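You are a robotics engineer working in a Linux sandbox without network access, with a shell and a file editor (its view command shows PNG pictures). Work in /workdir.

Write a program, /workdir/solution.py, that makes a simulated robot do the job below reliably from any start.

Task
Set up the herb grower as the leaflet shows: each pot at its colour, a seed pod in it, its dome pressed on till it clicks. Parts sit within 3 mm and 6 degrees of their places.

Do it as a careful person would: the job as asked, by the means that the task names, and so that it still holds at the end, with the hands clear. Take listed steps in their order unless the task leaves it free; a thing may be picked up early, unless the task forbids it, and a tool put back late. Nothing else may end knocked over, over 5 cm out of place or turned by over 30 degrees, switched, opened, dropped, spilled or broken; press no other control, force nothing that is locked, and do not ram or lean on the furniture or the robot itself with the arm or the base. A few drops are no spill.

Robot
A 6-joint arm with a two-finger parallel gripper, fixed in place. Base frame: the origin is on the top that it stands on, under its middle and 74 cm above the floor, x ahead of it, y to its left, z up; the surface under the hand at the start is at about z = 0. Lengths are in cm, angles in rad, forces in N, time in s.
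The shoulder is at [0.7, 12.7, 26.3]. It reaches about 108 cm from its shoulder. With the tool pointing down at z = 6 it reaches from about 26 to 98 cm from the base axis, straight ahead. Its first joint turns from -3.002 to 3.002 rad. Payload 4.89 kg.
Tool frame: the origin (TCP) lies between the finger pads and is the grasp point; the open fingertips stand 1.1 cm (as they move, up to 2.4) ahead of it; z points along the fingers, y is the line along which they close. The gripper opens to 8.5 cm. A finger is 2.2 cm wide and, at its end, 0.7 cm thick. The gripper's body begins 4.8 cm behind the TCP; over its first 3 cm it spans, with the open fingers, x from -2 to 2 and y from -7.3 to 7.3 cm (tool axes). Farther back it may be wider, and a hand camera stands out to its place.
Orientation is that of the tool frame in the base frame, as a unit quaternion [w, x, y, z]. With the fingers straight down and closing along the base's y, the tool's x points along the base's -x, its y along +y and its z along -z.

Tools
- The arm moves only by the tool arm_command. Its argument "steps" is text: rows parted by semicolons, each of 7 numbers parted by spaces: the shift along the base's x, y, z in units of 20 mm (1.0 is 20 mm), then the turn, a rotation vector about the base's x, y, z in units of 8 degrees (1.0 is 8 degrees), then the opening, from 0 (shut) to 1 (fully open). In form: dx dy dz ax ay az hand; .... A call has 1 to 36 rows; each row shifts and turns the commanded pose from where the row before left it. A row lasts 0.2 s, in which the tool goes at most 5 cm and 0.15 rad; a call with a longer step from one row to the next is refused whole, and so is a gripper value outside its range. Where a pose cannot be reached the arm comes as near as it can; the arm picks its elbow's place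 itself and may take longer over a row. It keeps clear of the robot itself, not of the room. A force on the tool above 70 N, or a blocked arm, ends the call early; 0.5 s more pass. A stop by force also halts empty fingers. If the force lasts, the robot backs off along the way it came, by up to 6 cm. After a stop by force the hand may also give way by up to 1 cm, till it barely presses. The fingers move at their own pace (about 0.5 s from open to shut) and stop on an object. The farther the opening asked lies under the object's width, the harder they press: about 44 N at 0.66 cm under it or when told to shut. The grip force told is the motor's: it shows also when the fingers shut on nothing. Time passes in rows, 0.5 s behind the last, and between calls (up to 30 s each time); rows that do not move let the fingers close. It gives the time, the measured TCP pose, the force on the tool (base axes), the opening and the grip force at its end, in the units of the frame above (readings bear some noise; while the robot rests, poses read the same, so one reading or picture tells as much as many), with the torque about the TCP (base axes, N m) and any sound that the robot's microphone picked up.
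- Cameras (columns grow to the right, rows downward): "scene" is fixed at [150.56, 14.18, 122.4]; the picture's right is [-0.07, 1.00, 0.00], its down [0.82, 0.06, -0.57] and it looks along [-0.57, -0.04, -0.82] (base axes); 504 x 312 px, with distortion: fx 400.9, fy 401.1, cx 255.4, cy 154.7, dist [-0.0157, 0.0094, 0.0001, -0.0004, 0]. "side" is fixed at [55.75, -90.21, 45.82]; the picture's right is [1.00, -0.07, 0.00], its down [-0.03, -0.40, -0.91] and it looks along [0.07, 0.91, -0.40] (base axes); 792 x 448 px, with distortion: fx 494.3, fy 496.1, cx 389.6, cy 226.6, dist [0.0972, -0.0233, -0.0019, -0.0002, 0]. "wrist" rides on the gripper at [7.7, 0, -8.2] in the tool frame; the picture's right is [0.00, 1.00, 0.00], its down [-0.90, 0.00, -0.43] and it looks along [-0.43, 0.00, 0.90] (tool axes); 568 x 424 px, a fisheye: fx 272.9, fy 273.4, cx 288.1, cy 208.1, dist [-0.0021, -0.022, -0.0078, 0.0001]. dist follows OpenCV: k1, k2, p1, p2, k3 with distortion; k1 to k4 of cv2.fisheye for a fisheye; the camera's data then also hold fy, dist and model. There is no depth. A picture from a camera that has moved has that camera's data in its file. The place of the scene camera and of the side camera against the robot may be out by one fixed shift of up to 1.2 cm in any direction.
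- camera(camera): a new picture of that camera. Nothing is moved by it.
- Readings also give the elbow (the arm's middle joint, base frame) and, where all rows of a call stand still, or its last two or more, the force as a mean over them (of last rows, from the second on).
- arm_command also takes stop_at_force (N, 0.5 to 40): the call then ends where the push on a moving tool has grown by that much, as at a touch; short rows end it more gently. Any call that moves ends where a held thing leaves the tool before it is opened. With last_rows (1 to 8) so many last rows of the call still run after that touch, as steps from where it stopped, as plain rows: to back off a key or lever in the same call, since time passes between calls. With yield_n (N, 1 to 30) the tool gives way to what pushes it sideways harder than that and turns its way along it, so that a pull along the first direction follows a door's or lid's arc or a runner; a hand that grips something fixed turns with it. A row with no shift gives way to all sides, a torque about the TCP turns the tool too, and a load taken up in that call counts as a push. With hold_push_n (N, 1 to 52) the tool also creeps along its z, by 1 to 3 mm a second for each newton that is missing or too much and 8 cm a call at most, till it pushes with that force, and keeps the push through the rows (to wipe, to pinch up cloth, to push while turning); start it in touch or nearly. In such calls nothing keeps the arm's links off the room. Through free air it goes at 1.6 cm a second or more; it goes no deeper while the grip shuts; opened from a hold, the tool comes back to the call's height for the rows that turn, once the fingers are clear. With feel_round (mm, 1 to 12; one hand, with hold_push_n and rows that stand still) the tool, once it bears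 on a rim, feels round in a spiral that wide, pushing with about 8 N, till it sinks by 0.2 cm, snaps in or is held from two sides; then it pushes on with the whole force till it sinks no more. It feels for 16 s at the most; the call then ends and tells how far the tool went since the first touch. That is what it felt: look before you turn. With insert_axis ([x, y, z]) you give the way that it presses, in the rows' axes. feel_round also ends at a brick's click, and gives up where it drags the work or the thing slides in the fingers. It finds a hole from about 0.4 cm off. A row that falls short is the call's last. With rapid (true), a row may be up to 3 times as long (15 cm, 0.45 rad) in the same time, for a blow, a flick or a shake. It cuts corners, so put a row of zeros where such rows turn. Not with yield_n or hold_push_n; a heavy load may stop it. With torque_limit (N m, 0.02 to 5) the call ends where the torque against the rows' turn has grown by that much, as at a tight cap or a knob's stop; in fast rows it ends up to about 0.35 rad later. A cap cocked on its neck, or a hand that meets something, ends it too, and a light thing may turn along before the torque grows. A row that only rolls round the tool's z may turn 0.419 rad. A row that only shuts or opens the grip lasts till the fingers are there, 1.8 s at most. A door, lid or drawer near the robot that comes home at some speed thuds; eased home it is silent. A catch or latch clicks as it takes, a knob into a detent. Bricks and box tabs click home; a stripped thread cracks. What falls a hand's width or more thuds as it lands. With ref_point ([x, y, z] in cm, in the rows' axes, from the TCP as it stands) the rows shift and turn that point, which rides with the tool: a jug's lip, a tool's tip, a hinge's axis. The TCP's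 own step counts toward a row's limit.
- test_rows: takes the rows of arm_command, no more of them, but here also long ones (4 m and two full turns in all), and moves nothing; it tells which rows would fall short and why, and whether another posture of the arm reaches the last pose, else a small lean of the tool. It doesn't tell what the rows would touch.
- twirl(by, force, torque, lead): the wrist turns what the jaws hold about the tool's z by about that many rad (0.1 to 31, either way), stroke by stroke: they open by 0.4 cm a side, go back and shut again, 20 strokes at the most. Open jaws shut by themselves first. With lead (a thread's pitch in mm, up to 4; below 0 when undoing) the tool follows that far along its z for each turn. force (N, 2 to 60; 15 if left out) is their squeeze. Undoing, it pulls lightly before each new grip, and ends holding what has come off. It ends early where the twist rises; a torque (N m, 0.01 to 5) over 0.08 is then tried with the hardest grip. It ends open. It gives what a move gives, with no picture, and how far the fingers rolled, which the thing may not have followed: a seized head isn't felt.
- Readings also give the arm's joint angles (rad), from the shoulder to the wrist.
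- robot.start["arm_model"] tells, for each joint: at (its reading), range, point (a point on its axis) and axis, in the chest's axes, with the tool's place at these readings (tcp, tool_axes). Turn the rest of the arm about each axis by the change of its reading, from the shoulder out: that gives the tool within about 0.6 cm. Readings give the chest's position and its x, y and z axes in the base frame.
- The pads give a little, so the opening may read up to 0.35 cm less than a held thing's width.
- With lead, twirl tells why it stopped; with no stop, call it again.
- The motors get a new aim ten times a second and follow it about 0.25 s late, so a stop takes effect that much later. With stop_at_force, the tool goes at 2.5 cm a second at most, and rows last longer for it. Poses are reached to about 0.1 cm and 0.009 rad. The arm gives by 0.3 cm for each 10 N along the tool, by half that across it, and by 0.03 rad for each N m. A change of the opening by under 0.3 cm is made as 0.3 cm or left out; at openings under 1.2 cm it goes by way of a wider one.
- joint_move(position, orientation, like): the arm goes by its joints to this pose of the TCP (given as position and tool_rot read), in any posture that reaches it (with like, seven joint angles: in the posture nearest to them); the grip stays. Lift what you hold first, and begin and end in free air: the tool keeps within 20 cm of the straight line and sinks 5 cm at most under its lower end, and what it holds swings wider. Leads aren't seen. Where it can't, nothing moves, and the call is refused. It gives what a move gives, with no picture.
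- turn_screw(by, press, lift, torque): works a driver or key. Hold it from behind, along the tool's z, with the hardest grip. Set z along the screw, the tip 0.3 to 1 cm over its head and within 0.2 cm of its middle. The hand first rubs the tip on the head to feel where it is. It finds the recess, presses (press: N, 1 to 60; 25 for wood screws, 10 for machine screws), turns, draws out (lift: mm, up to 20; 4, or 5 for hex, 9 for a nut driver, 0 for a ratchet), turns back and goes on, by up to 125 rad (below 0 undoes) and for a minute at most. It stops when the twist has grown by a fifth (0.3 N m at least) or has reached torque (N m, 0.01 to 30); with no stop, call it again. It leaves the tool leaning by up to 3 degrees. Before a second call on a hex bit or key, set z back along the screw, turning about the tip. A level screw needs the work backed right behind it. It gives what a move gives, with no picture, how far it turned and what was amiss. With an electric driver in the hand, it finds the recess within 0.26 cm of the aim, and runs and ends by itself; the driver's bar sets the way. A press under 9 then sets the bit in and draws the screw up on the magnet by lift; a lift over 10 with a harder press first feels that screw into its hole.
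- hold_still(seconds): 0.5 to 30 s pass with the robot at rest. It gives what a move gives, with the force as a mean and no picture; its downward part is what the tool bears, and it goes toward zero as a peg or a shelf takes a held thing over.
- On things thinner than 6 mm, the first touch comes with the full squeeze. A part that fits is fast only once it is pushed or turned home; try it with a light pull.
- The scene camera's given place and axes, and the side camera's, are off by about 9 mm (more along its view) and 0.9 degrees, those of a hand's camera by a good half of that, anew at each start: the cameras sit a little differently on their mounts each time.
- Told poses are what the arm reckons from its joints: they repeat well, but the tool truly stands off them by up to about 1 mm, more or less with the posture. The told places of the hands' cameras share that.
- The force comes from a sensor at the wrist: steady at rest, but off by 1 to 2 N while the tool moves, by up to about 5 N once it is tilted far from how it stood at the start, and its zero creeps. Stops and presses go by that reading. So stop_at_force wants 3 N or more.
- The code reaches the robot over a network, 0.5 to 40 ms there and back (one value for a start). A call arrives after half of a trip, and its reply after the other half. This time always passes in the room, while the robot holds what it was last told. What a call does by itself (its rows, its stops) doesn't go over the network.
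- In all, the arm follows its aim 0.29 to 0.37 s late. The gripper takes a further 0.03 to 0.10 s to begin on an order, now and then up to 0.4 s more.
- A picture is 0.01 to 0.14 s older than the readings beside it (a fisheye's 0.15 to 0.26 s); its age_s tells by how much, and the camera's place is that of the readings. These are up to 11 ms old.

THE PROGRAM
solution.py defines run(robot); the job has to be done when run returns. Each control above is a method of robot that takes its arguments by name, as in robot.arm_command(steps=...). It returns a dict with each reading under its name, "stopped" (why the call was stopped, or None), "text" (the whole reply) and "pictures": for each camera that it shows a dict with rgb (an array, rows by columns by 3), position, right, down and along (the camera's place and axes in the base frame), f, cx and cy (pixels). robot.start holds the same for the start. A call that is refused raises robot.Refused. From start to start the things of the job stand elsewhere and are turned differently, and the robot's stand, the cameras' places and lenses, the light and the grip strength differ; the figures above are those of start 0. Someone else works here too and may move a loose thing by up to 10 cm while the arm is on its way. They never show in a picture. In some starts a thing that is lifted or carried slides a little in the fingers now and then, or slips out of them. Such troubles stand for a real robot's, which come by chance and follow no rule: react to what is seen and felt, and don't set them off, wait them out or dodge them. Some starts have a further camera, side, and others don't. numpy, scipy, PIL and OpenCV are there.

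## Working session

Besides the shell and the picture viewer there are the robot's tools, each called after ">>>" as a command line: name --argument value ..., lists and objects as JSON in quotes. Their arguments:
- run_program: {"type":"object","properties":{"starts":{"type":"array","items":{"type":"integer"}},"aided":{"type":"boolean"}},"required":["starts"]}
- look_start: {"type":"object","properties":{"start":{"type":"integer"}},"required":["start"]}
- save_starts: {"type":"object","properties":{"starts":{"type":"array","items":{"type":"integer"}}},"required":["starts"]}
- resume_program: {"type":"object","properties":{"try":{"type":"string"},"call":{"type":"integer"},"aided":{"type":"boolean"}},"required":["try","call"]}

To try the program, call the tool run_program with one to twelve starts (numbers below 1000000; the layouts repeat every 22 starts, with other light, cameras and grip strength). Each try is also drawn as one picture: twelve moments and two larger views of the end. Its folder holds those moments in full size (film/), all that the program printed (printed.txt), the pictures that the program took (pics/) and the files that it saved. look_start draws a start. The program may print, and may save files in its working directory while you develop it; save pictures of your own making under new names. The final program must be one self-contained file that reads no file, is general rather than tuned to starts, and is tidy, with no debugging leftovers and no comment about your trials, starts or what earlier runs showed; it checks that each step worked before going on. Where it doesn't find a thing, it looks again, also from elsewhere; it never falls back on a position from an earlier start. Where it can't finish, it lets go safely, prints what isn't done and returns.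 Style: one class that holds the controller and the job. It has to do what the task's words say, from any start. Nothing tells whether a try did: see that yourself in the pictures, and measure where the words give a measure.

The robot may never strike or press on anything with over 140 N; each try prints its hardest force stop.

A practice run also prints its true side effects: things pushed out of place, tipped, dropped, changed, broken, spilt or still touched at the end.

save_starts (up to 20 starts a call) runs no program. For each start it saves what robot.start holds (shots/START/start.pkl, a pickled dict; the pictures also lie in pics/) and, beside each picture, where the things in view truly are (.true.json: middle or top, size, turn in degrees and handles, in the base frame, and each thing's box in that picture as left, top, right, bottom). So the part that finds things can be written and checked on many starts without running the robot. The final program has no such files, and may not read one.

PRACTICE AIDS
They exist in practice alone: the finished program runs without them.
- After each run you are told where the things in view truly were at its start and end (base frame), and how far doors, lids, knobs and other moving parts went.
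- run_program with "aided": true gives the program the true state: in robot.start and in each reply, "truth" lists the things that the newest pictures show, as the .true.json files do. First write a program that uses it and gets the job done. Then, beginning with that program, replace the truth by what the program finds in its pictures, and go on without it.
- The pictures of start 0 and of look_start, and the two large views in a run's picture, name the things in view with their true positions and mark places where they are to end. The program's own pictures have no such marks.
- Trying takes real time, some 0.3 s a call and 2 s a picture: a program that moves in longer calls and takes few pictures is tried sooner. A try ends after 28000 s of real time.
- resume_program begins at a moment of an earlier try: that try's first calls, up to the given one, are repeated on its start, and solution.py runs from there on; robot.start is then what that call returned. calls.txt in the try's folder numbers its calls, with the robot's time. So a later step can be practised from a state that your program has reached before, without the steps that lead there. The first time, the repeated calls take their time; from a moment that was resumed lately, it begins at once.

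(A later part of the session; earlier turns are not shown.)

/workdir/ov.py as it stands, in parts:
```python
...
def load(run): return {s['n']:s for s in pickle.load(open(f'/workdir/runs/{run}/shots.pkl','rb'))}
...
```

```bash
cd /workdir && md5sum solution.py v/final_B.py && cat > t56.py <<'P'
import numpy as np
# base x y yaw | deck | gauge | pots g p y r | pods (any order) | post | lamp | lamp z
D={484:"56.3 8.7 45 57.4 7.6 66.6 15.7 49.4 .6 53.8 4.9 57.9 9.2 62.2 13.4 57.9 9.3 53.7 4.9 62.2 13.4 49.5 .6 53.2 11.8 55.6 9.5 22.2",
486:"48.8 2.1 45 49.8 1 59 9.1 41.9 -5.9 46.1 -1.6 50.3 2.6 54.5 7 45.9 -1.6 41.9 -5.9 54.6 7.1 50.3 2.6 45.7 5.2 48 2.9 22.2",
488:"52.8 5.8 -64 51.5 5.1 56 -6.3 47.7 14.9 50.3 9.5 52.9 4 55.5 -1.4 47.6 14.8 50.4 9.5 55.5 -1.4 52.8 4 56.8 7.7 53.9 6.2 22.2",
489:"53.3 4.7 41 54.3 3.6 64 11 46 -2.8 50.4 1.2 54.9 5.2 59.5 9.1 50.6 1.1 45.8 -2.8 59.5 9.2 55 5.3 50.4 8 52.6 5.5 22.2",
490:"58 8.3 43 59.1 7.2 68.5 15 50.9 .7 55.3 4.8 59.6 8.9 64 13 55.2 4.7 59.8 8.7 64 12.8 50.9 .6 55 11.5 57.3 9.2 22.2",
492:"49.7 2.5 -51 48.5 1.5 55.7 -8.4 42.4 10.2 46.2 5.6 50 .8 53.8 -3.8 49.9 .7 42.3 10.3 53.7 -3.9 46.2 5.7 53.1 5.3 50.6 3.2 22.2",
494:"52.3 5.7 45 53.4 4.6 62.5 12.6 45.4 -2.2 49.6 2 53.9 6.3 58.1 10.5 49.5 1.9 45.4 -2.3 58 10.5 53.8 6.2 49.2 8.8 51.6 6.5 22.2",
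496:"49 -.1 42 50.1 -1.1 59.6 6.5 41.9 -7.6 46.2 -3.5 50.7 .4 55.1 4.4 46.1 -3.6 41.9 -7.7 55 4.4 50.7 .4 46.1 3.2 48.3 .8 22.2",
499:"54.1 4.8 41 55.1 3.6 64.8 11.1 46.7 -2.7 51.2 1.3 55.6 5.2 60.2 9.2 55.6 5.1 46.8 -2.7 60.1 9.2 51 1.3 51.1 8 53.3 5.6 22.4",
500:"48.9 3.2 -30 48.1 1.9 58.4 -4.9 39.5 7.9 44.6 4.9 49.9 1.8 55.1 -1.1 39.4 7.9 49.9 1.7 54.9 -1.1 44.4 4.9 51.1 7 49.4 4.2 22.2",
501:"56.3 7.6 41 57.3 6.5 67.1 13.9 48.9 .3 53.3 4.2 57.9 8.1 62.5 12 48.8 .3 53.3 4.3 62.4 12 57.9 8 53.4 10.9 55.6 8.4 22.2",
504:"55.3 8.6 44 56.3 7.5 65.7 15.3 48.2 .8 52.5 4.9 56.9 9 61.2 13.2 52.4 5 56.8 9 61.2 13.2 48 .8 52.2 11.8 54.5 9.4 22.2"}
def report(D):
  for k,s in D.items():
    v=np.array(s.split(),float); b,a=v[:2],np.radians(v[2]); R=np.array([[np.cos(a),-np.sin(a)],[np.sin(a),np.cos(a)]])
    P=(v[3:-1].reshape(-1,2)-b)@R
    pots=np.array([(-10.5+6*i,-.7) for i in range(4)])
    n=np.linalg.norm
    pods=n(P[2:6,None]-P[6:10],axis=2).min(1).max()
    print(k,'deck %.2f gauge %.2f pots %.2f pods-in-pot %.2f'%(n(P[0]-(0,-1.5)),n(P[1]-(12.2,-2.3)),n(P[2:6]-pots,axis=1).max(),pods),'post',(P[10]-(0,4.6)).round(2),'%.2f'%n(P[10]-(0,4.6)),'lamp',(P[11]-(0,1.555)).round(2),'z',v[-1])
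if __name__=='__main__': report(D)
P
python3 t56.py; tail -32 runs/029_start499/calls.txt; ls runs/029_start499 runs/029_start499/film; ls runs/029_start499/pics | tail -8
```

```text
1d5ad3aa30c84dffdf9ecdf3ccfa9442  solution.py
1d5ad3aa30c84dffdf9ecdf3ccfa9442  v/final_B.py
484 deck 0.06 gauge 0.05 pots 0.22 pods-in-pot 0.10 post [ 0.   -0.22] 0.22 lamp [ 0.07 -0.49] z 22.2
486 deck 0.07 gauge 0.05 pots 0.13 pods-in-pot 0.20 post [ 0.   -0.22] 0.22 lamp [ 0.   -0.42] z 22.2
488 deck 0.06 gauge 0.15 pots 0.16 pods-in-pot 0.14 post [ 0.05 -0.17] 0.18 lamp [ 0.12 -0.39] z 22.2
489 deck 0.04 gauge 0.04 pots 0.18 pods-in-pot 0.22 post [-0.02 -0.21] 0.21 lamp [-0.   -0.49] z 22.2
490 deck 0.08 gauge 0.06 pots 0.14 pods-in-pot 0.28 post [-0.01 -0.21] 0.21 lamp [ 0.1  -0.42] z 22.2
492 deck 0.07 gauge 0.11 pots 0.15 pods-in-pot 0.14 post [-0.04 -0.2 ] 0.20 lamp [ 0.02 -0.42] z 22.2
494 deck 0.06 gauge 0.11 pots 0.06 pods-in-pot 0.14 post [ 0.   -0.22] 0.22 lamp [ 0.07 -0.49] z 22.2
496 deck 0.15 gauge 0.15 pots 0.24 pods-in-pot 0.14 post [ 0.05 -0.21] 0.21 lamp [ 0.08 -0.42] z 22.2
499 deck 0.07 gauge 0.04 pots 0.11 pods-in-pot 0.20 post [-0.16 -0.22] 0.27 lamp [-0.08 -0.43] z 22.4
500 deck 0.05 gauge 0.08 pots 0.08 pods-in-pot 0.20 post [ 0.01 -0.21] 0.21 lamp [-0.07 -0.44] z 22.2
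501 deck 0.04 gauge 0.09 pots 0.13 pods-in-pot 0.10 post [-0.02 -0.21] 0.21 lamp [-0.   -0.49] z 22.2
504 deck 0.05 gauge 0.12 pots 0.14 pods-in-pot 0.20 post [-0.01 -0.14] 0.14 lamp [-0.02 -0.42] z 22.2
493 928.1 s hold_still
494 928.1 s camera
495 930.6 s arm_command
496 931.6 s hold_still
497 931.7 s camera
498 934.4 s arm_command
499 935.6 s arm_command
500 937.3 s arm_command
501 944.8 s arm_command
502 945.9 s hold_still
503 945.9 s camera
504 948.7 s arm_command
505 949.8 s hold_still
506 949.8 s camera
507 951.7 s arm_command
508 953.1 s arm_command
509 954.7 s arm_command
510 958.0 s arm_command
511 959.3 s arm_command
512 960.3 s arm_command
513 961.4 s hold_still
514 961.4 s camera
515 963.6 s arm_command
516 965.2 s arm_command
517 966.6 s arm_command
518 969.6 s arm_command
519 973.2 s arm_command
520 974.4 s arm_command
521 975.8 s arm_command
522 976.8 s hold_still
523 976.9 s camera
524 978.0 s arm_command
runs/029_start499:
calls.txt
film
film.png
pics
printed.txt
solution.py

runs/029_start499/film:
00_0s.png
01_26s.png
02_111s.png
03_145s.png
04_185s.png
05_233s.png
06_323s.png
07_405s.png
08_504s.png
09_627s.png
10_861s.png
11_978s.png
550_wrist.json
550_wrist.png
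553_wrist.json
553_wrist.png
562_wrist.json
562_wrist.png
571_wrist.json
571_wrist.png
```

View /workdir/runs/029_start499/film.png

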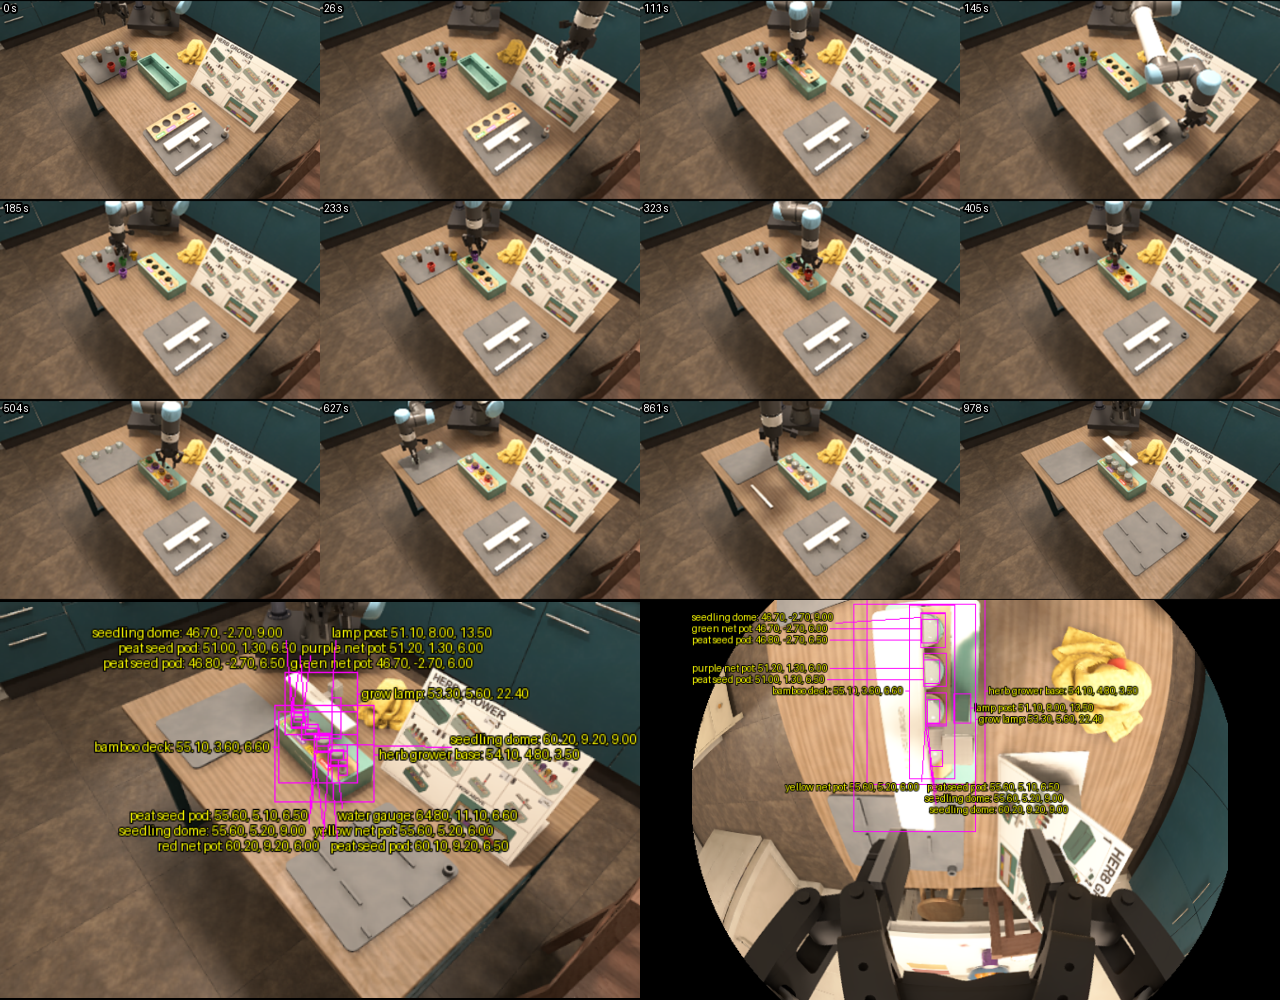

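```bash
cd /workdir && python3 - <<'P'
import cv2,glob,numpy as np
tiles=[]
for d in sorted(glob.glob('runs/029_*')):
    im=cv2.imread(sorted(glob.glob(d+'/film/*.png'))[-1]); h,w=im.shape[:2]
    c=im[int(h*.12):int(h*.58),int(w*.33):int(w*.67)]
    c=cv2.resize(c,(400,340),interpolation=cv2.INTER_CUBIC); cv2.putText(c,d[-3:],(5,22),0,.8,(0,255,255),2); tiles.append(c)
cv2.imwrite('v/end029.png',np.vstack([np.hstack(tiles[i:i+4]) for i in (0,4,8)]))
P
grep -il "thud" runs/029_*/calls.txt; awk '{print NF}' runs/029_start496/calls.txt | sort | uniq -c; cat runs/029_start496/printed.txt
```

```text
    908 4
The pod is no longer where it was seen.
The post has slipped out of the fingers.
The herb grower is set up.
```

View /workdir/v/end029.png

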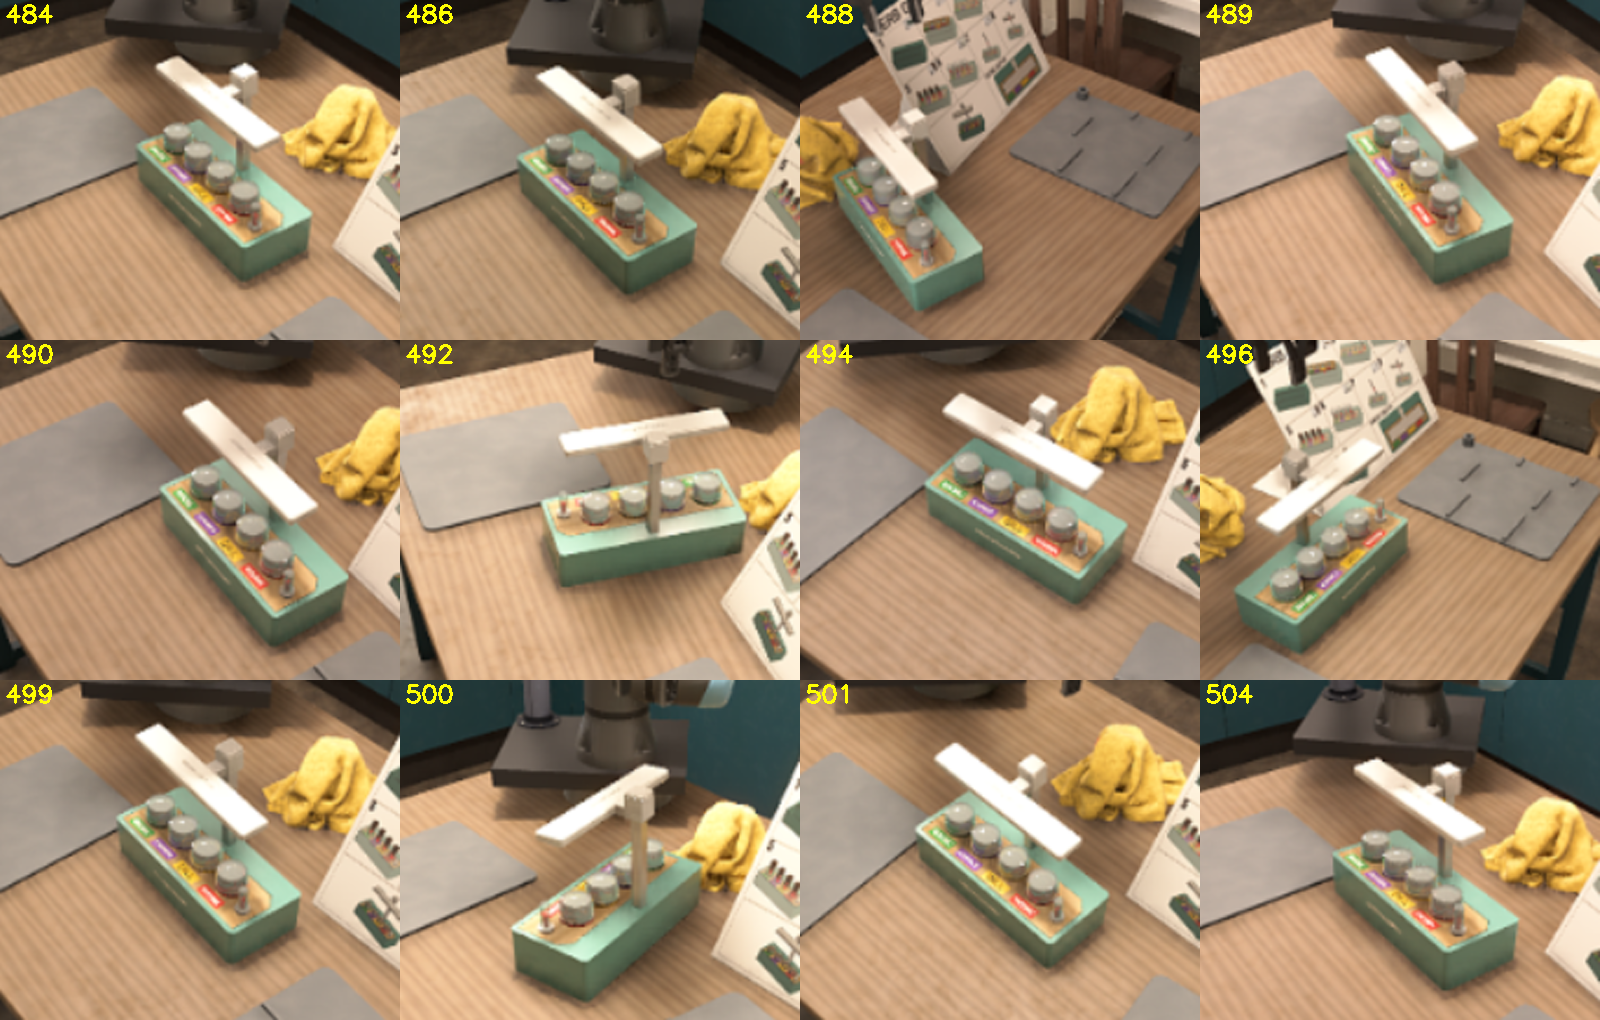

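View /workdir/runs/029_start496/film.png

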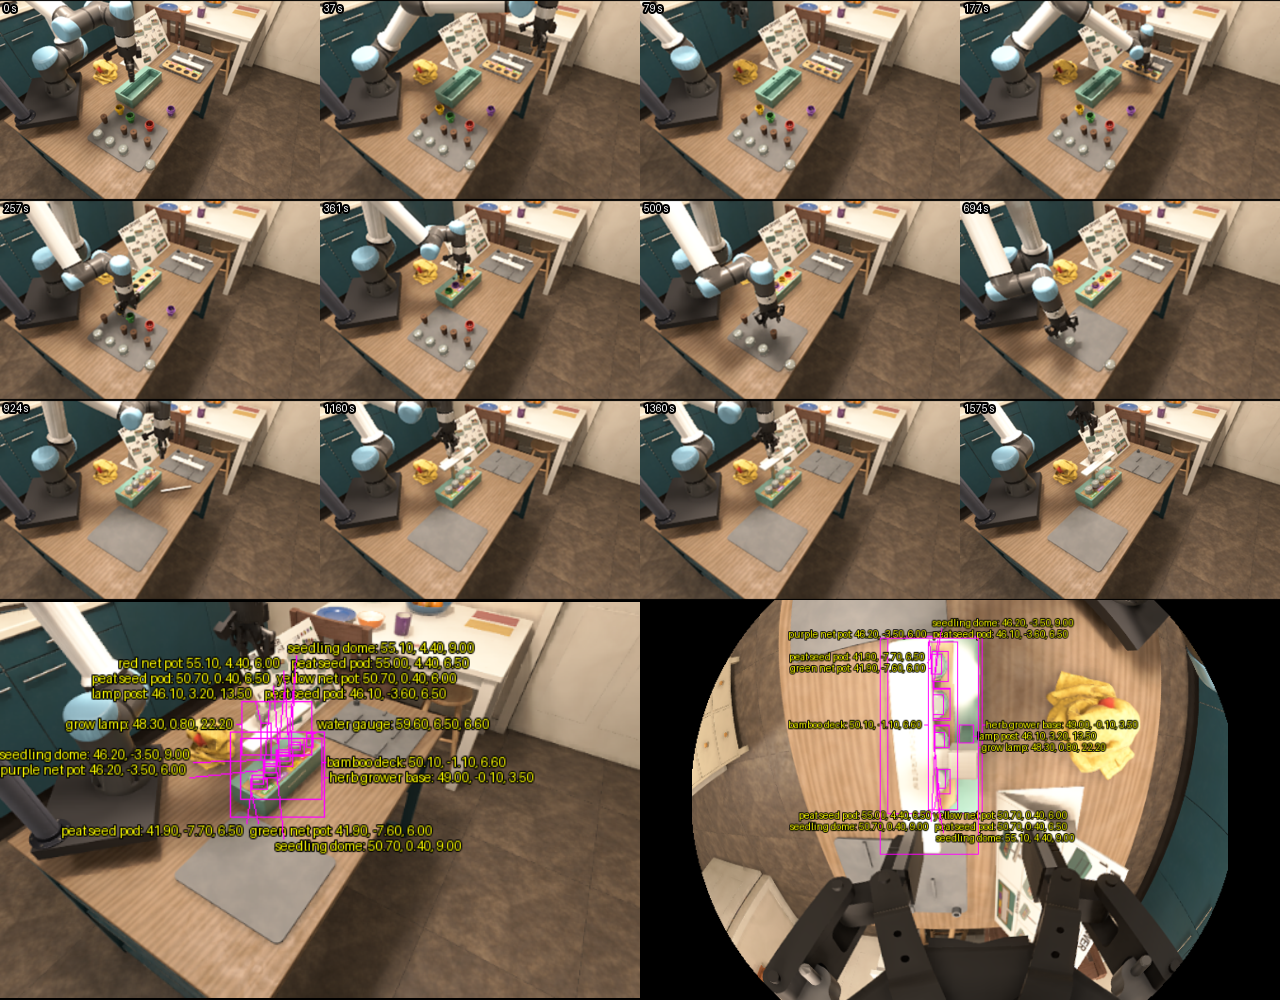

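```bash
cd /workdir && awk '$2>1000 && $4=="camera"{printf "%s:%s ", $1,$2}' runs/029_start496/calls.txt; echo; python3 - <<'P'
import json,glob,numpy as np
fs=sorted(glob.glob('runs/029_start496/pics/*wrist.json'),key=lambda f:int(f.split('/')[-1].split('_')[0]))
print(len(fs)); print(json.load(open(fs[-1])).keys())
for i,f in list(enumerate(fs))[-92:]:
    d=json.load(open(f)); print(i,f.split('/')[-1][:-11],np.round(d['position'],2),end=' | ')
P
```

```text
551:1003.8 554:1007.1 560:1021.7 563:1025.9 570:1035.0 577:1044.1 582:1050.2 590:1064.7 593:1071.6 596:1077.6 599:1083.2 602:1086.7 608:1101.7 611:1105.8 616:1111.4 623:1120.5 630:1129.7 637:1138.8 642:1144.8 649:1154.4 655:1162.1 662:1171.2 667:1177.3 674:1186.2 681:1195.5 687:1203.2 694:1212.5 701:1222.0 708:1231.2 715:1240.5 724:1254.7 727:1260.4 731:1270.4 734:1276.5 737:1282.1 741:1292.1 744:1302.1 747:1306.2 754:1315.2 761:1324.7 768:1334.2 775:1343.4 782:1352.6 789:1361.7 796:1371.2 803:1380.4 808:1386.6 815:1395.7 822:1404.8 829:1414.2 834:1420.2 841:1429.8 847:1437.4 852:1443.5 868:1477.8 871:1481.7 874:1487.4 877:1519.9 880:1523.8 883:1529.5 886:1535.0 889:1538.5 896:1555.3 899:1559.3 907:1574.1 
193
dict_keys(['position', 'right', 'down', 'along', 'f', 'cx', 'cy', 'fy', 'dist', 'model', 'age_s'])
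101 462 [38.85 -1.03 24.53] | 102 473 [ 38.99 -44.11  17.67] | 103 476 [ 39.99 -44.04  14.13] | 104 482 [41.53  3.54 22.59] | 105 485 [41.34  3.58 18.38] | 106 495 [39.71  4.16 22.06] | 107 506 [ 18.73 -29.06  20.1 ] | 108 509 [ 18.9  -28.72  16.71] | 109 516 [50.13  6.11 26.74] | 110 519 [50.32  6.21 22.46] | 111 528 [51.87  5.57 26.33] | 112 539 [88.41 30.73 16.02] | 113 542 [89.35 30.03 12.19] | 114 552 [59.75 -4.38 34.97] | 115 555 [ 65.77 -15.39  34.89] | 116 558 [67.98  5.12 34.97] | 117 562 [53.89 -3.67 35.49] | 118 565 [ 63.21 -20.72  35.41] | 119 568 [66.27 11.02 35.49] | 120 571 [78.06 -5.42 18.53] | 121 574 [75.29 -5.38 15.92] | 122 582 [59.96 -4.1  34.86] | 123 585 [ 65.9  -15.2   34.98] | 124 588 [68.1   5.46 34.99] | 125 592 [53.87 -3.73 35.39] | 126 595 [ 63.22 -20.58  35.4 ] | 127 598 [66.41 11.11 35.38] | 128 601 [77.95 -5.88 18.71] | 129 604 [75.33 -5.67 15.86] | 130 610 [37.13 13.18 24.04] | 131 613 [37.03 13.09 19.84] | 132 620 [37.01 13.12 19.66] | 133 628 [36.97 13.11 19.59] | 134 633 [36.97 13.08 19.59] | 135 641 [34.21 16.46 19.67] | 136 644 [ 41.7  -10.02  33.79] | 137 647 [39.79 16.44 33.67] | 138 650 [84.85 27.09 20.64] | 139 653 [84.92 27.19 16.58] | 140 660 [40.2  -1.68 40.44] | 141 663 [40.19 -1.73 36.42] | 142 668 [40.25 -1.68 36.98] | 143 675 [40.24 -1.61 37.05] | 144 682 [40.22 -1.72 36.99] | 145 689 [40.31 -1.69 36.95] | 146 694 [40.17 -1.6  37.  ] | 147 701 [40.2  -1.8  36.94] | 148 708 [40.33 -1.59 36.93] | 149 715 [40.16 -1.61 37.01] | 150 720 [40.41 -1.8  36.91] | 151 727 [40.25 -1.5  36.97] | 152 734 [40.27 -1.94 36.97] | 153 740 [40.41 -1.6  36.97] | 154 747 [40.04 -1.55 37.01] | 155 755 [40.25 -1.85 36.94] | 156 762 [40.23 -1.4  36.98] | 157 769 [40.13 -1.86 36.98] | 158 778 [49.46  0.21 47.7 ] | 159 781 [48.98  0.55 47.78] | 160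 785 [49.42 -0.29 47.76] | 161 788 [49.1   0.15 47.7 ] | 162 791 [48.86  0.3  47.61] | 163 796 [49.29 -0.13 47.66] | 164 799 [40.3  -1.75 41.33] | 165 802 [40.25 -1.72 37.08] | 166 809 [40.29 -1.77 36.97] | 167 816 [40.22 -1.68 36.91] | 168 823 [40.21 -1.62 36.96] | 169 830 [40.23 -1.61 36.93] | 170 837 [40.18 -1.59 36.99] | 171 845 [40.24 -1.76 36.95] | 172 852 [40.3  -1.61 36.92] | 173 859 [40.14 -1.73 36.95] | 174 864 [40.31 -1.79 36.92] | 175 871 [40.18 -1.45 36.98] | 176 878 [40.16 -1.75 37.01] | 177 885 [40.36 -1.57 36.91] | 178 890 [40.03 -1.62 37.01] | 179 897 [40.22 -1.74 36.92] | 180 904 [40.32 -1.5  36.94] | 181 909 [40.06 -1.79 37.04] | 182 925 [60.57 -3.27 34.88] | 183 928 [ 66.7  -14.28  34.98] | 184 931 [68.53  6.3  34.94] | 185 935 [57.8  -3.25 30.34] | 186 938 [ 65.52 -17.03  30.23] | 187 941 [67.82  9.16 30.17] | 188 944 [74.82  3.33 19.04] | 189 947 [74.88  3.32 14.94] | 190 954 [40.33 -1.64 40.5 ] | 191 957 [40.17 -1.57 36.77] | 192 965 [40.1  -1.76 38.29] | 
```

```bash
cd /workdir && sed -n 925,942p solution.py; cat dev.py; cat mkexp.py; cat t10.py | head -40
```

```text
        for view in views:
            view.eye = view.told @ mount
    return mount


# ---------------------------------------------------------------- the controller and the job

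SURVEY = ((28, 30, 0.2), (28, -15, 0.2), (28, -60, 0.2), (48, -52, 0.25), (48, -24, 0.25), (48, 4, 0.25),
          (48, 32, 0.25), (72, 30, 0.45), (72, 8, 0.45), (72, -14, 0.45))  # camera: radius, azimuth (degrees), pitch
SWINGS = (0, -11, 11)  # degrees by which further surveys are turned
AROUND = (0, 1.2, -1.2, 0.7, -0.7, 1.7, -1.7, 0.35, -0.35)  # directions to look from, turned from the radial one
PROBES = [np.zeros(3)] * 3 + [0.06 * np.sqrt(k + 1) * heading(2.4 * k) for k in range(14)]  # a spiral round a seat
SLIDES = (0, 0.4, 0.8, 1.3, 1.8, 2.3, 2.8)  # how far a part may have slid down between the fingers
REACH = 109  # how far from the first joint a part can still be taken
NUDGED = 10  # how far someone else may have moved a loose part
TRIES = 8  # how often a part is taken up before the job is given up




# ================================================================ development logging (not part of the final program)
import functools, pickle, time, traceback, os
_log = open('log.txt', 'w')
_state = dict(pic=0, call=0, t=0, truth=[])
def _f(x):
    if isinstance(x, np.ndarray):
        if x.shape == (4, 4):
            return '<%.2f %.2f %.2f tilt%.1f yaw%.1f>' % (*x[:3, 3], np.degrees(angle_between(x[:3, 2], Z)), np.degrees(bearing(x[:3, 0])))
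        return '[' + ' '.join('%.2f' % v for v in x.ravel()[:8]) + ']'
    if isinstance(x, (float, np.floating)): return '%.2f' % x
    if isinstance(x, Record):
        d = vars(x)
        if 'kind' in d: return x.kind.name + _f(x.pose)
        if 'rgb' in d: return 'pic%s' % d.get('n')
        if 'score' in d: return 'fit%.2f%s' % (x.score, _f(x.pose))
        if 'hold' in d and 'tool' in d: return 'plan(%s c%.2f lean%.0f %s)' % (_f(x.part), x.cost, np.degrees(x.hold.lean), _f(x.tool))
        if 'name' in d: return x.name
        return 'R'
    if isinstance(x, (list, tuple)): return '(' + ','.join(_f(v) for v in x[:4]) + (',..%d' % len(x) if len(x) > 4 else '') + ')'
    return str(x)
def _w(*a):
    _log.write('%6.1f c%d ' % (_state['t'], _state['call']) + ' '.join(_f(x) for x in a) + '\n'); _log.flush()
class _Limit(BaseException): pass
class _Proxy:
    def __init__(self, robot): self.r = robot; self.start = robot.start; self.Refused = robot.Refused
    def __getattr__(self, name):
        def call(**k):
            _state['call'] += 1
            if _state['call'] > _state.get('limit', 1300): raise _Limit('call limit')
            o = getattr(self.r, name)(**k)
            _state['t'] = o.get('time', _state['t'])
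            if name == 'camera':
                _state['pic'] += 1; _state['truth'] = o.get('truth') or []
            elif name == 'test_rows': _w('    test', o['text'][:200].replace('\n', '|'))
            elif name != 'hold_still':
                known = ('time', 'position', 'tool_rot', 'ft_force', 'wrist_torque', 'finger_gap', 'gripper_force', 'joint angles', 'elbow', 'chest', 'truth', 'joints allow', 'mean force')
                extra = [l for l in o['text'].split('\n') if not l.startswith(known)]
                _w('    .', k.get('steps', '').count(';') + 1, {a: b for a, b in k.items() if a != 'steps'} or '', np.array(o['position']), 'F', np.array(o['ft_force']), 'gap', o['finger_gap'], o['gripper_force'], '|'.join(extra)[:300])
            return o
        return call
def _truth(part):
    key = {'base': 'herb', 'deck': 'bamboo', 'gauge': 'water', 'lamp': 'grow l', 'post': 'lamp post', 'pod': 'peat', 'dome': 'seedling'}.get(part.kind.name, part.kind.name.split()[0] + ' ')
    c = centre_of(part.kind.shape, part.pose)
    ts = [t for t in _state['truth'] if t['name'].startswith(key)]
    if not ts: return ''
    t = min(ts, key=lambda t: np.linalg.norm(c - t['centre']))
    return 'TRUE%s y%s t%s err%s' % (t['centre'], t['yaw'], t['tilt'], _f(c - t['centre']))
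def _wrap(name, before=False):
    inner = getattr(Gardener, name, None)
    if inner is None: return
    def outer(self, *a, **k):
        if before: _w('>>', name, *a)
        r = inner(self, *a, **k)
        extra = _truth(a[0]) if name in ('track', 'seated') else _truth(self.held) + ' in_hand' + _f(self.held.in_hand) if name == 'track_held' and self.held else ''
        _w('  ', name, *(() if before else a[:2]), '->', r, extra)
        return r
    setattr(Gardener, name, outer)
for _n in ('take', 'install', 'search', 'press', 'insert', 'lay_down', 'find_base', 'lose', 'let_go'): _wrap(_n, True)
for _n in ('add', 'spot', 'track', 'track_held', 'seated', 'read_labels', 'travel'): _wrap(_n)
_picture = Gardener.picture
_shots = []
def _pic(self):
    v = _picture(self); v.n = _state['pic']
    _shots.append(dict(n=v.n, told=v.told, tool=v.tool, gap=v.gap, focal=v.focal, centre=v.centre, dist=v.dist, mount=self.mount, truth=_state['truth'], call=_state['call'],
                       things=[(t.kind.name, t.pose) for t in self.things], held=self.held and (self.held.kind.name, self.held.in_hand)))
    pickle.dump(_shots, open('shots.pkl', 'wb'))
    return v
Gardener.picture = _pic
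Gardener.note = lambda self, *a: _w('  note', *a)
_install = Gardener.install
_saved = []
_RESUME = None
def _inst(self, name, support, place):
    k = len(_saved)
    if _RESUME and k < _RESUME['k']:
        _saved.append(None); return self.built[k + 1]
    _saved.append(dict(k=k, name=name, call=_state['call'], mount=self.mount, table=self.table, outline=self.outline, opening=self.opening,
                       things=[(t.kind.name, t.pose, t.shape is not t.kind.shape) for t in self.things],
                       built=[[t is b for t in self.things].index(True) for b in self.built]))
    pickle.dump(_saved, open('steps.pkl', 'wb'))
    return _install(self, name, support, place)
Gardener.install = _inst
_work = Gardener.work
def _wk(self):
    try: _work(self)
    except Exception: _w(traceback.format_exc()); raise
Gardener.work = _wk
_run = run
def run(robot):
    try: _run(_Proxy(robot))
    except BaseException: _w(traceback.format_exc()); print(traceback.format_exc()[-400:])
"""mkexp.py RUN CALL experiment.py : solution.py for resume_program; the experiment defines exp(g, truth)"""
import sys,pickle,base64,glob,zlib,re,numpy as np
run,call,exp=sys.argv[1],int(sys.argv[2]),sys.argv[3]
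n=int(run.split('start')[1])
st=pickle.load(open(f'shots/{n%22}/start.pkl','rb'))
st={k:v for k,v in st.items() if k not in('truth','text')}
w=dict(st['pictures']['wrist']); w['rgb']=np.zeros_like(w['rgb']); st['pictures']={'wrist':w}
shot=[s for s in pickle.load(open(f'runs/{run}/shots.pkl','rb')) if s['call']<=call][-1]
blob=base64.b64encode(zlib.compress(pickle.dumps((st,shot['mount'],shot['things'],shot['truth'])))).decode()
src=''.join(open(f).read() for f in sorted(glob.glob('src/*.py')))+open('dev.py').read()+open(exp).read()+f'''
def run(robot):
    import base64,zlib
    st,mount,things,truth=pickle.loads(zlib.decompress(base64.b64decode("{blob}")))
    p=_Proxy(robot); now=p.start; p.start=st
    g=Gardener(p); g.mount=mount; g.read(now if 'position' in now else p.hold_still(seconds=0.5)); g.opening=g.gap
    g.things=[thing(g.kinds[n],P) for n,P in things if n!='heap']; g.base=g.things[0]; g.built=[g.base]
    try: exp(g,truth)
    except Exception: _w(traceback.format_exc()); print(traceback.format_exc()[-400:])
'''
open('solution.py','w').write(src)
from ov import *
KEY={'base': 'herb', 'deck': 'bamboo', 'gauge': 'water', 'lamp': 'grow l', 'post': 'lamp post', 'pod': 'peat', 'dome': 'seedling'}
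def truth(name,P,T):
    key=KEY.get(name,name.split()[0]+' '); c=centre_of(K[name].shape,P)
    ts=[t for t in T if t['name'].startswith(key)]
    if not ts: return None
    t=min(ts,key=lambda t:np.linalg.norm(c-t['centre']))
    return t if np.linalg.norm(c-t['centre'])<2.5 else None
def cases(runs):
    for run in runs:
        S=load(run); prev=None
        for n in sorted(S):
            s=S[n]
            if s['held']:
                if prev is None or prev[0]!=s['held'][0]: first=s['held'][1]; k=0
                prev=s['held']; k+=1
                yield run,n,s,first,k
            else: prev=None
if __name__=='__main__':
  for run,n,s,first,k in cases(sys.argv[1:]):
    if k>2: continue
    name=s['held'][0]; P=s['tool']@first; t=truth(name,P,s['truth'])
    if t and k==2:
        v=view(run,s); e=centre_of(K[name].shape,P)-t['centre']
        print(run[4:],n,name[:6].ljust(6),'prior err tool',np.round(e@s['tool'][:3,:3],2),'tilt',t['tilt'],round(np.degrees(angle_between(P[:3,2],Z)),1),'lean',round(np.degrees(angle_between(s['tool'][:3,2],-Z))),'score %.2f'%agreement(K[name].shape,P,[v]), 'gap',s['gap'])
```

```bash
cd /workdir && python3 - <<'P'
import cv2,numpy as np
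T=[]
for n in (653,660,663,668,694,802,947,954,957):
    im=cv2.imread(f'runs/029_start496/pics/{n}_wrist.png')[110:410,100:480]
    im=cv2.resize(im,None,fx=1.35,fy=1.35,interpolation=cv2.INTER_CUBIC); cv2.putText(im,str(n),(5,22),0,.8,(0,0,255),2); T.append(im)
cv2.imwrite('v/l496.png',np.vstack([np.hstack(T[i:i+3]) for i in (0,3,6)]))
P
sed -n 596,645p runs/029_start496/calls.txt | awk '{printf "%s:%s:%s ",$1,$2,substr($4,1,1)}'
```

```text
596:1077.6:c 597:1082.2:a 598:1083.2:h 599:1083.2:c 600:1085.7:a 601:1086.7:h 602:1086.7:c 603:1089.7:a 604:1090.9:a 605:1092.6:a 606:1100.7:a 607:1101.7:h 608:1101.7:c 609:1104.8:a 610:1105.8:h 611:1105.8:c 612:1108.0:a 613:1109.3:a 614:1110.3:a 615:1111.3:h 616:1111.4:c 617:1113.2:a 618:1114.6:a 619:1116.3:a 620:1118.4:a 621:1119.5:a 622:1120.5:h 623:1120.5:c 624:1122.1:a 625:1123.8:a 626:1125.4:a 627:1127.7:a 628:1128.7:a 629:1129.7:h 630:1129.7:c 631:1131.5:a 632:1133.0:a 633:1134.4:a 634:1136.8:a 635:1137.8:a 636:1138.8:h 637:1138.8:c 638:1140.7:a 639:1142.8:a 640:1143.8:a 641:1144.8:h 642:1144.8:c 643:1146.7:a 644:1148.3:a 645:1150.0:a 
```

View /workdir/v/l496.png

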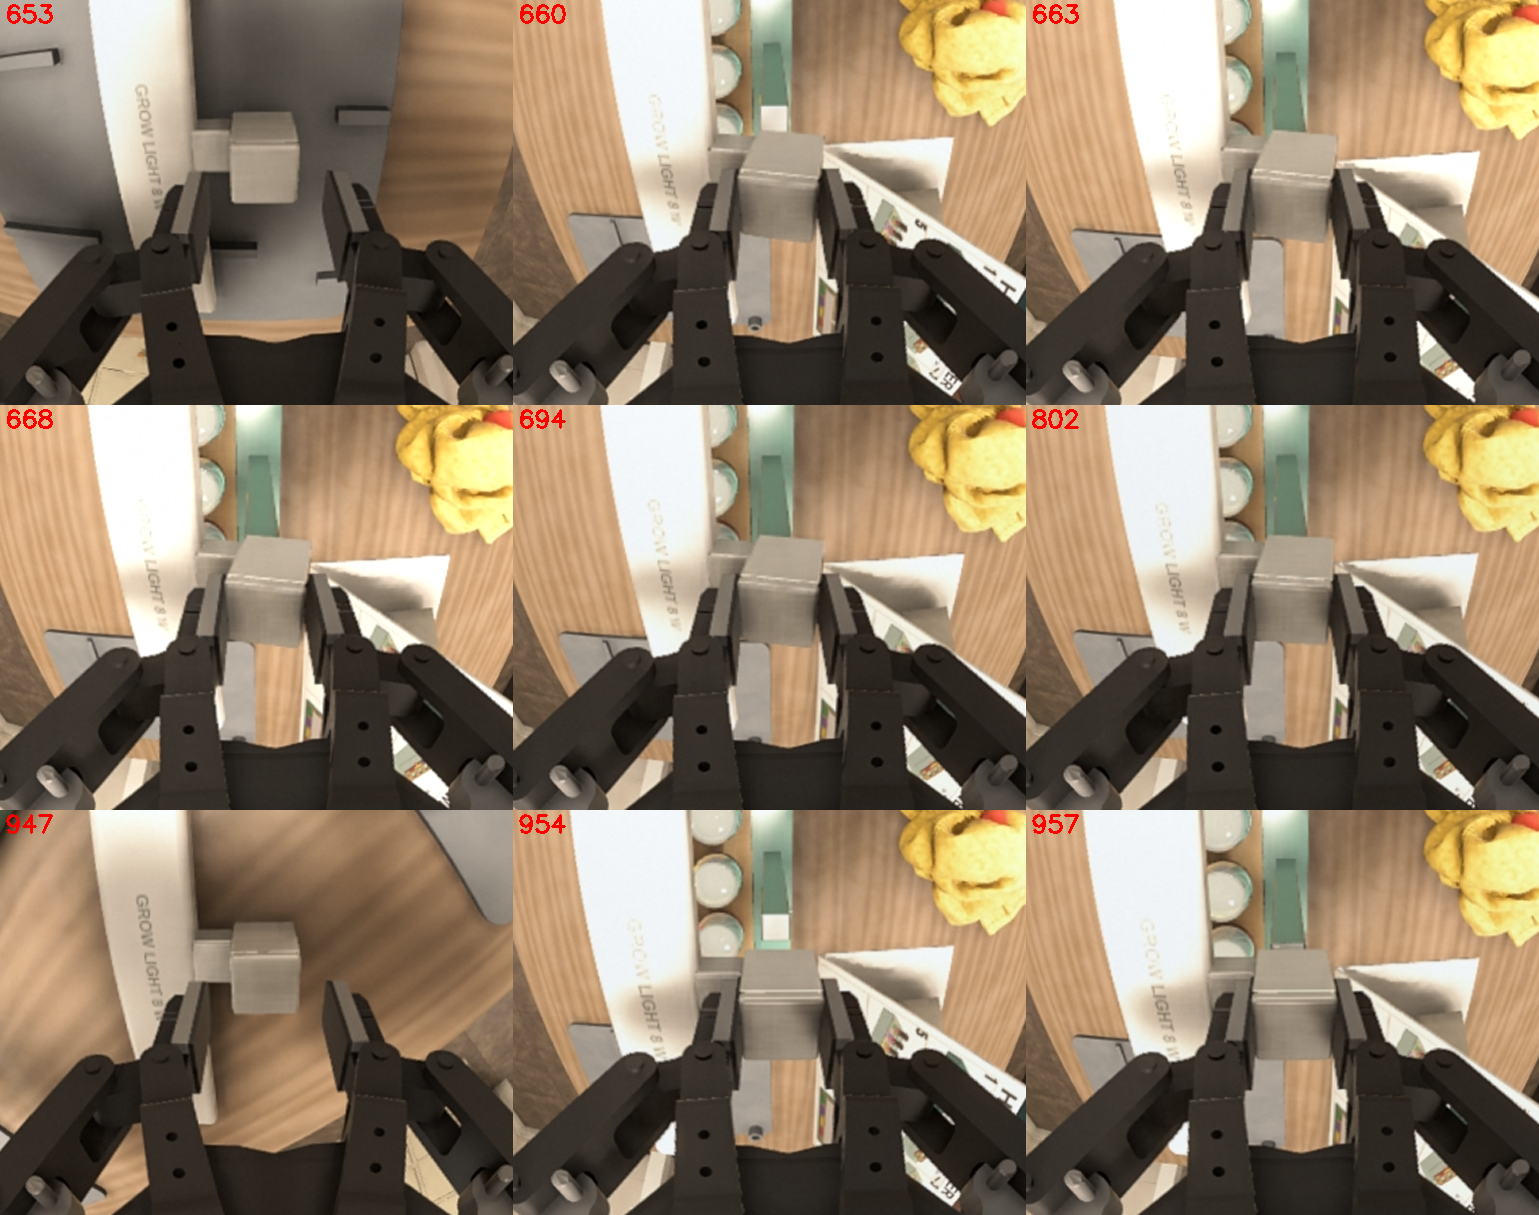

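```bash
cd /workdir && python3 - <<'P'
import cv2,numpy as np,glob
T=[]
def last(r,k): return sorted(glob.glob(f'runs/029_start{r}/pics/*wrist.png'),key=lambda f:int(f.split('/')[-1].split('_')[0]))[-k:]
for f in last(499,4)+last(504,8)[:1]+last(504,3):
    im=cv2.imread(f)[90:390,100:480]
    cv2.putText(im,f[14:17]+':'+f.split('/')[-1][:3],(5,22),0,.8,(0,0,255),2); T.append(im)
cv2.imwrite('v/l499.png',np.vstack([np.hstack(T[i:i+4]) for i in (0,4)]))
P
grep -h "note seated" runs/02[345]_*/log.txt | awk '$0~/ 20\.[0-9]+ tilt/' | sed -E 's/.*fit([0-9.]+)<[-0-9.]+ [-0-9.]+ ([0-9.]+) tilt([0-9.]+).*> <[-0-9.]+ [-0-9.]+ ([0-9.]+) .*/\1 \2 \3 \4/' | awk '{printf "%.2f(t%s) ",$2-$4,$3}'; echo; for d in runs/02[345]_*; do awk '/>> install lamp/{f=1} f&&/note height/{printf "%s ",$5} END{printf "| "}' $d/log.txt; done
```

```text
-0.04(t0.5) 1.23(t0.1) 1.27(t2.7) 1.18(t0.3) 1.18(t4.0) -0.02(t0.6) -0.04(t1.9) 0.01(t1.4) -0.02(t1.4) 0.00(t1.7) -0.01(t0.3) 0.01(t1.0) 0.01(t1.5) 0.00(t1.6) 0.01(t0.6) -0.04(t2.8) -0.01(t2.6) -0.04(t2.8) -0.02(t2.1) -0.01(t2.1) -0.02(t2.3) -0.04(t2.1) -0.01(t2.0) -0.01(t1.3) -0.01(t2.8) -0.02(t3.3) -0.02(t2.9) -0.03(t2.5) -0.01(t3.0) -0.01(t2.3) 0.00(t2.3) -0.01(t2.6) -0.02(t2.8) 0.00(t2.5) -0.02(t3.1) -0.04(t2.8) 
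0.01 | 1.44 1.47 1.40 1.22 -0.08 | 0.08 | 0.00 | 0.05 | 0.05 | 0.07 | | 0.04 | 0.05 | 0.13 | 0.06 | 0.06 | 0.01 | | -0.00 | 0.04 | | 0.02 | 0.01 | | 0.02 | 0.02 | 0.00 | 0.04 | -0.00 | 0.01 | 0.12 | 0.13 | 0.10 | 0.04 | -0.00 | 0.02 | -0.04 | 0.03 | -0.03 | 
```

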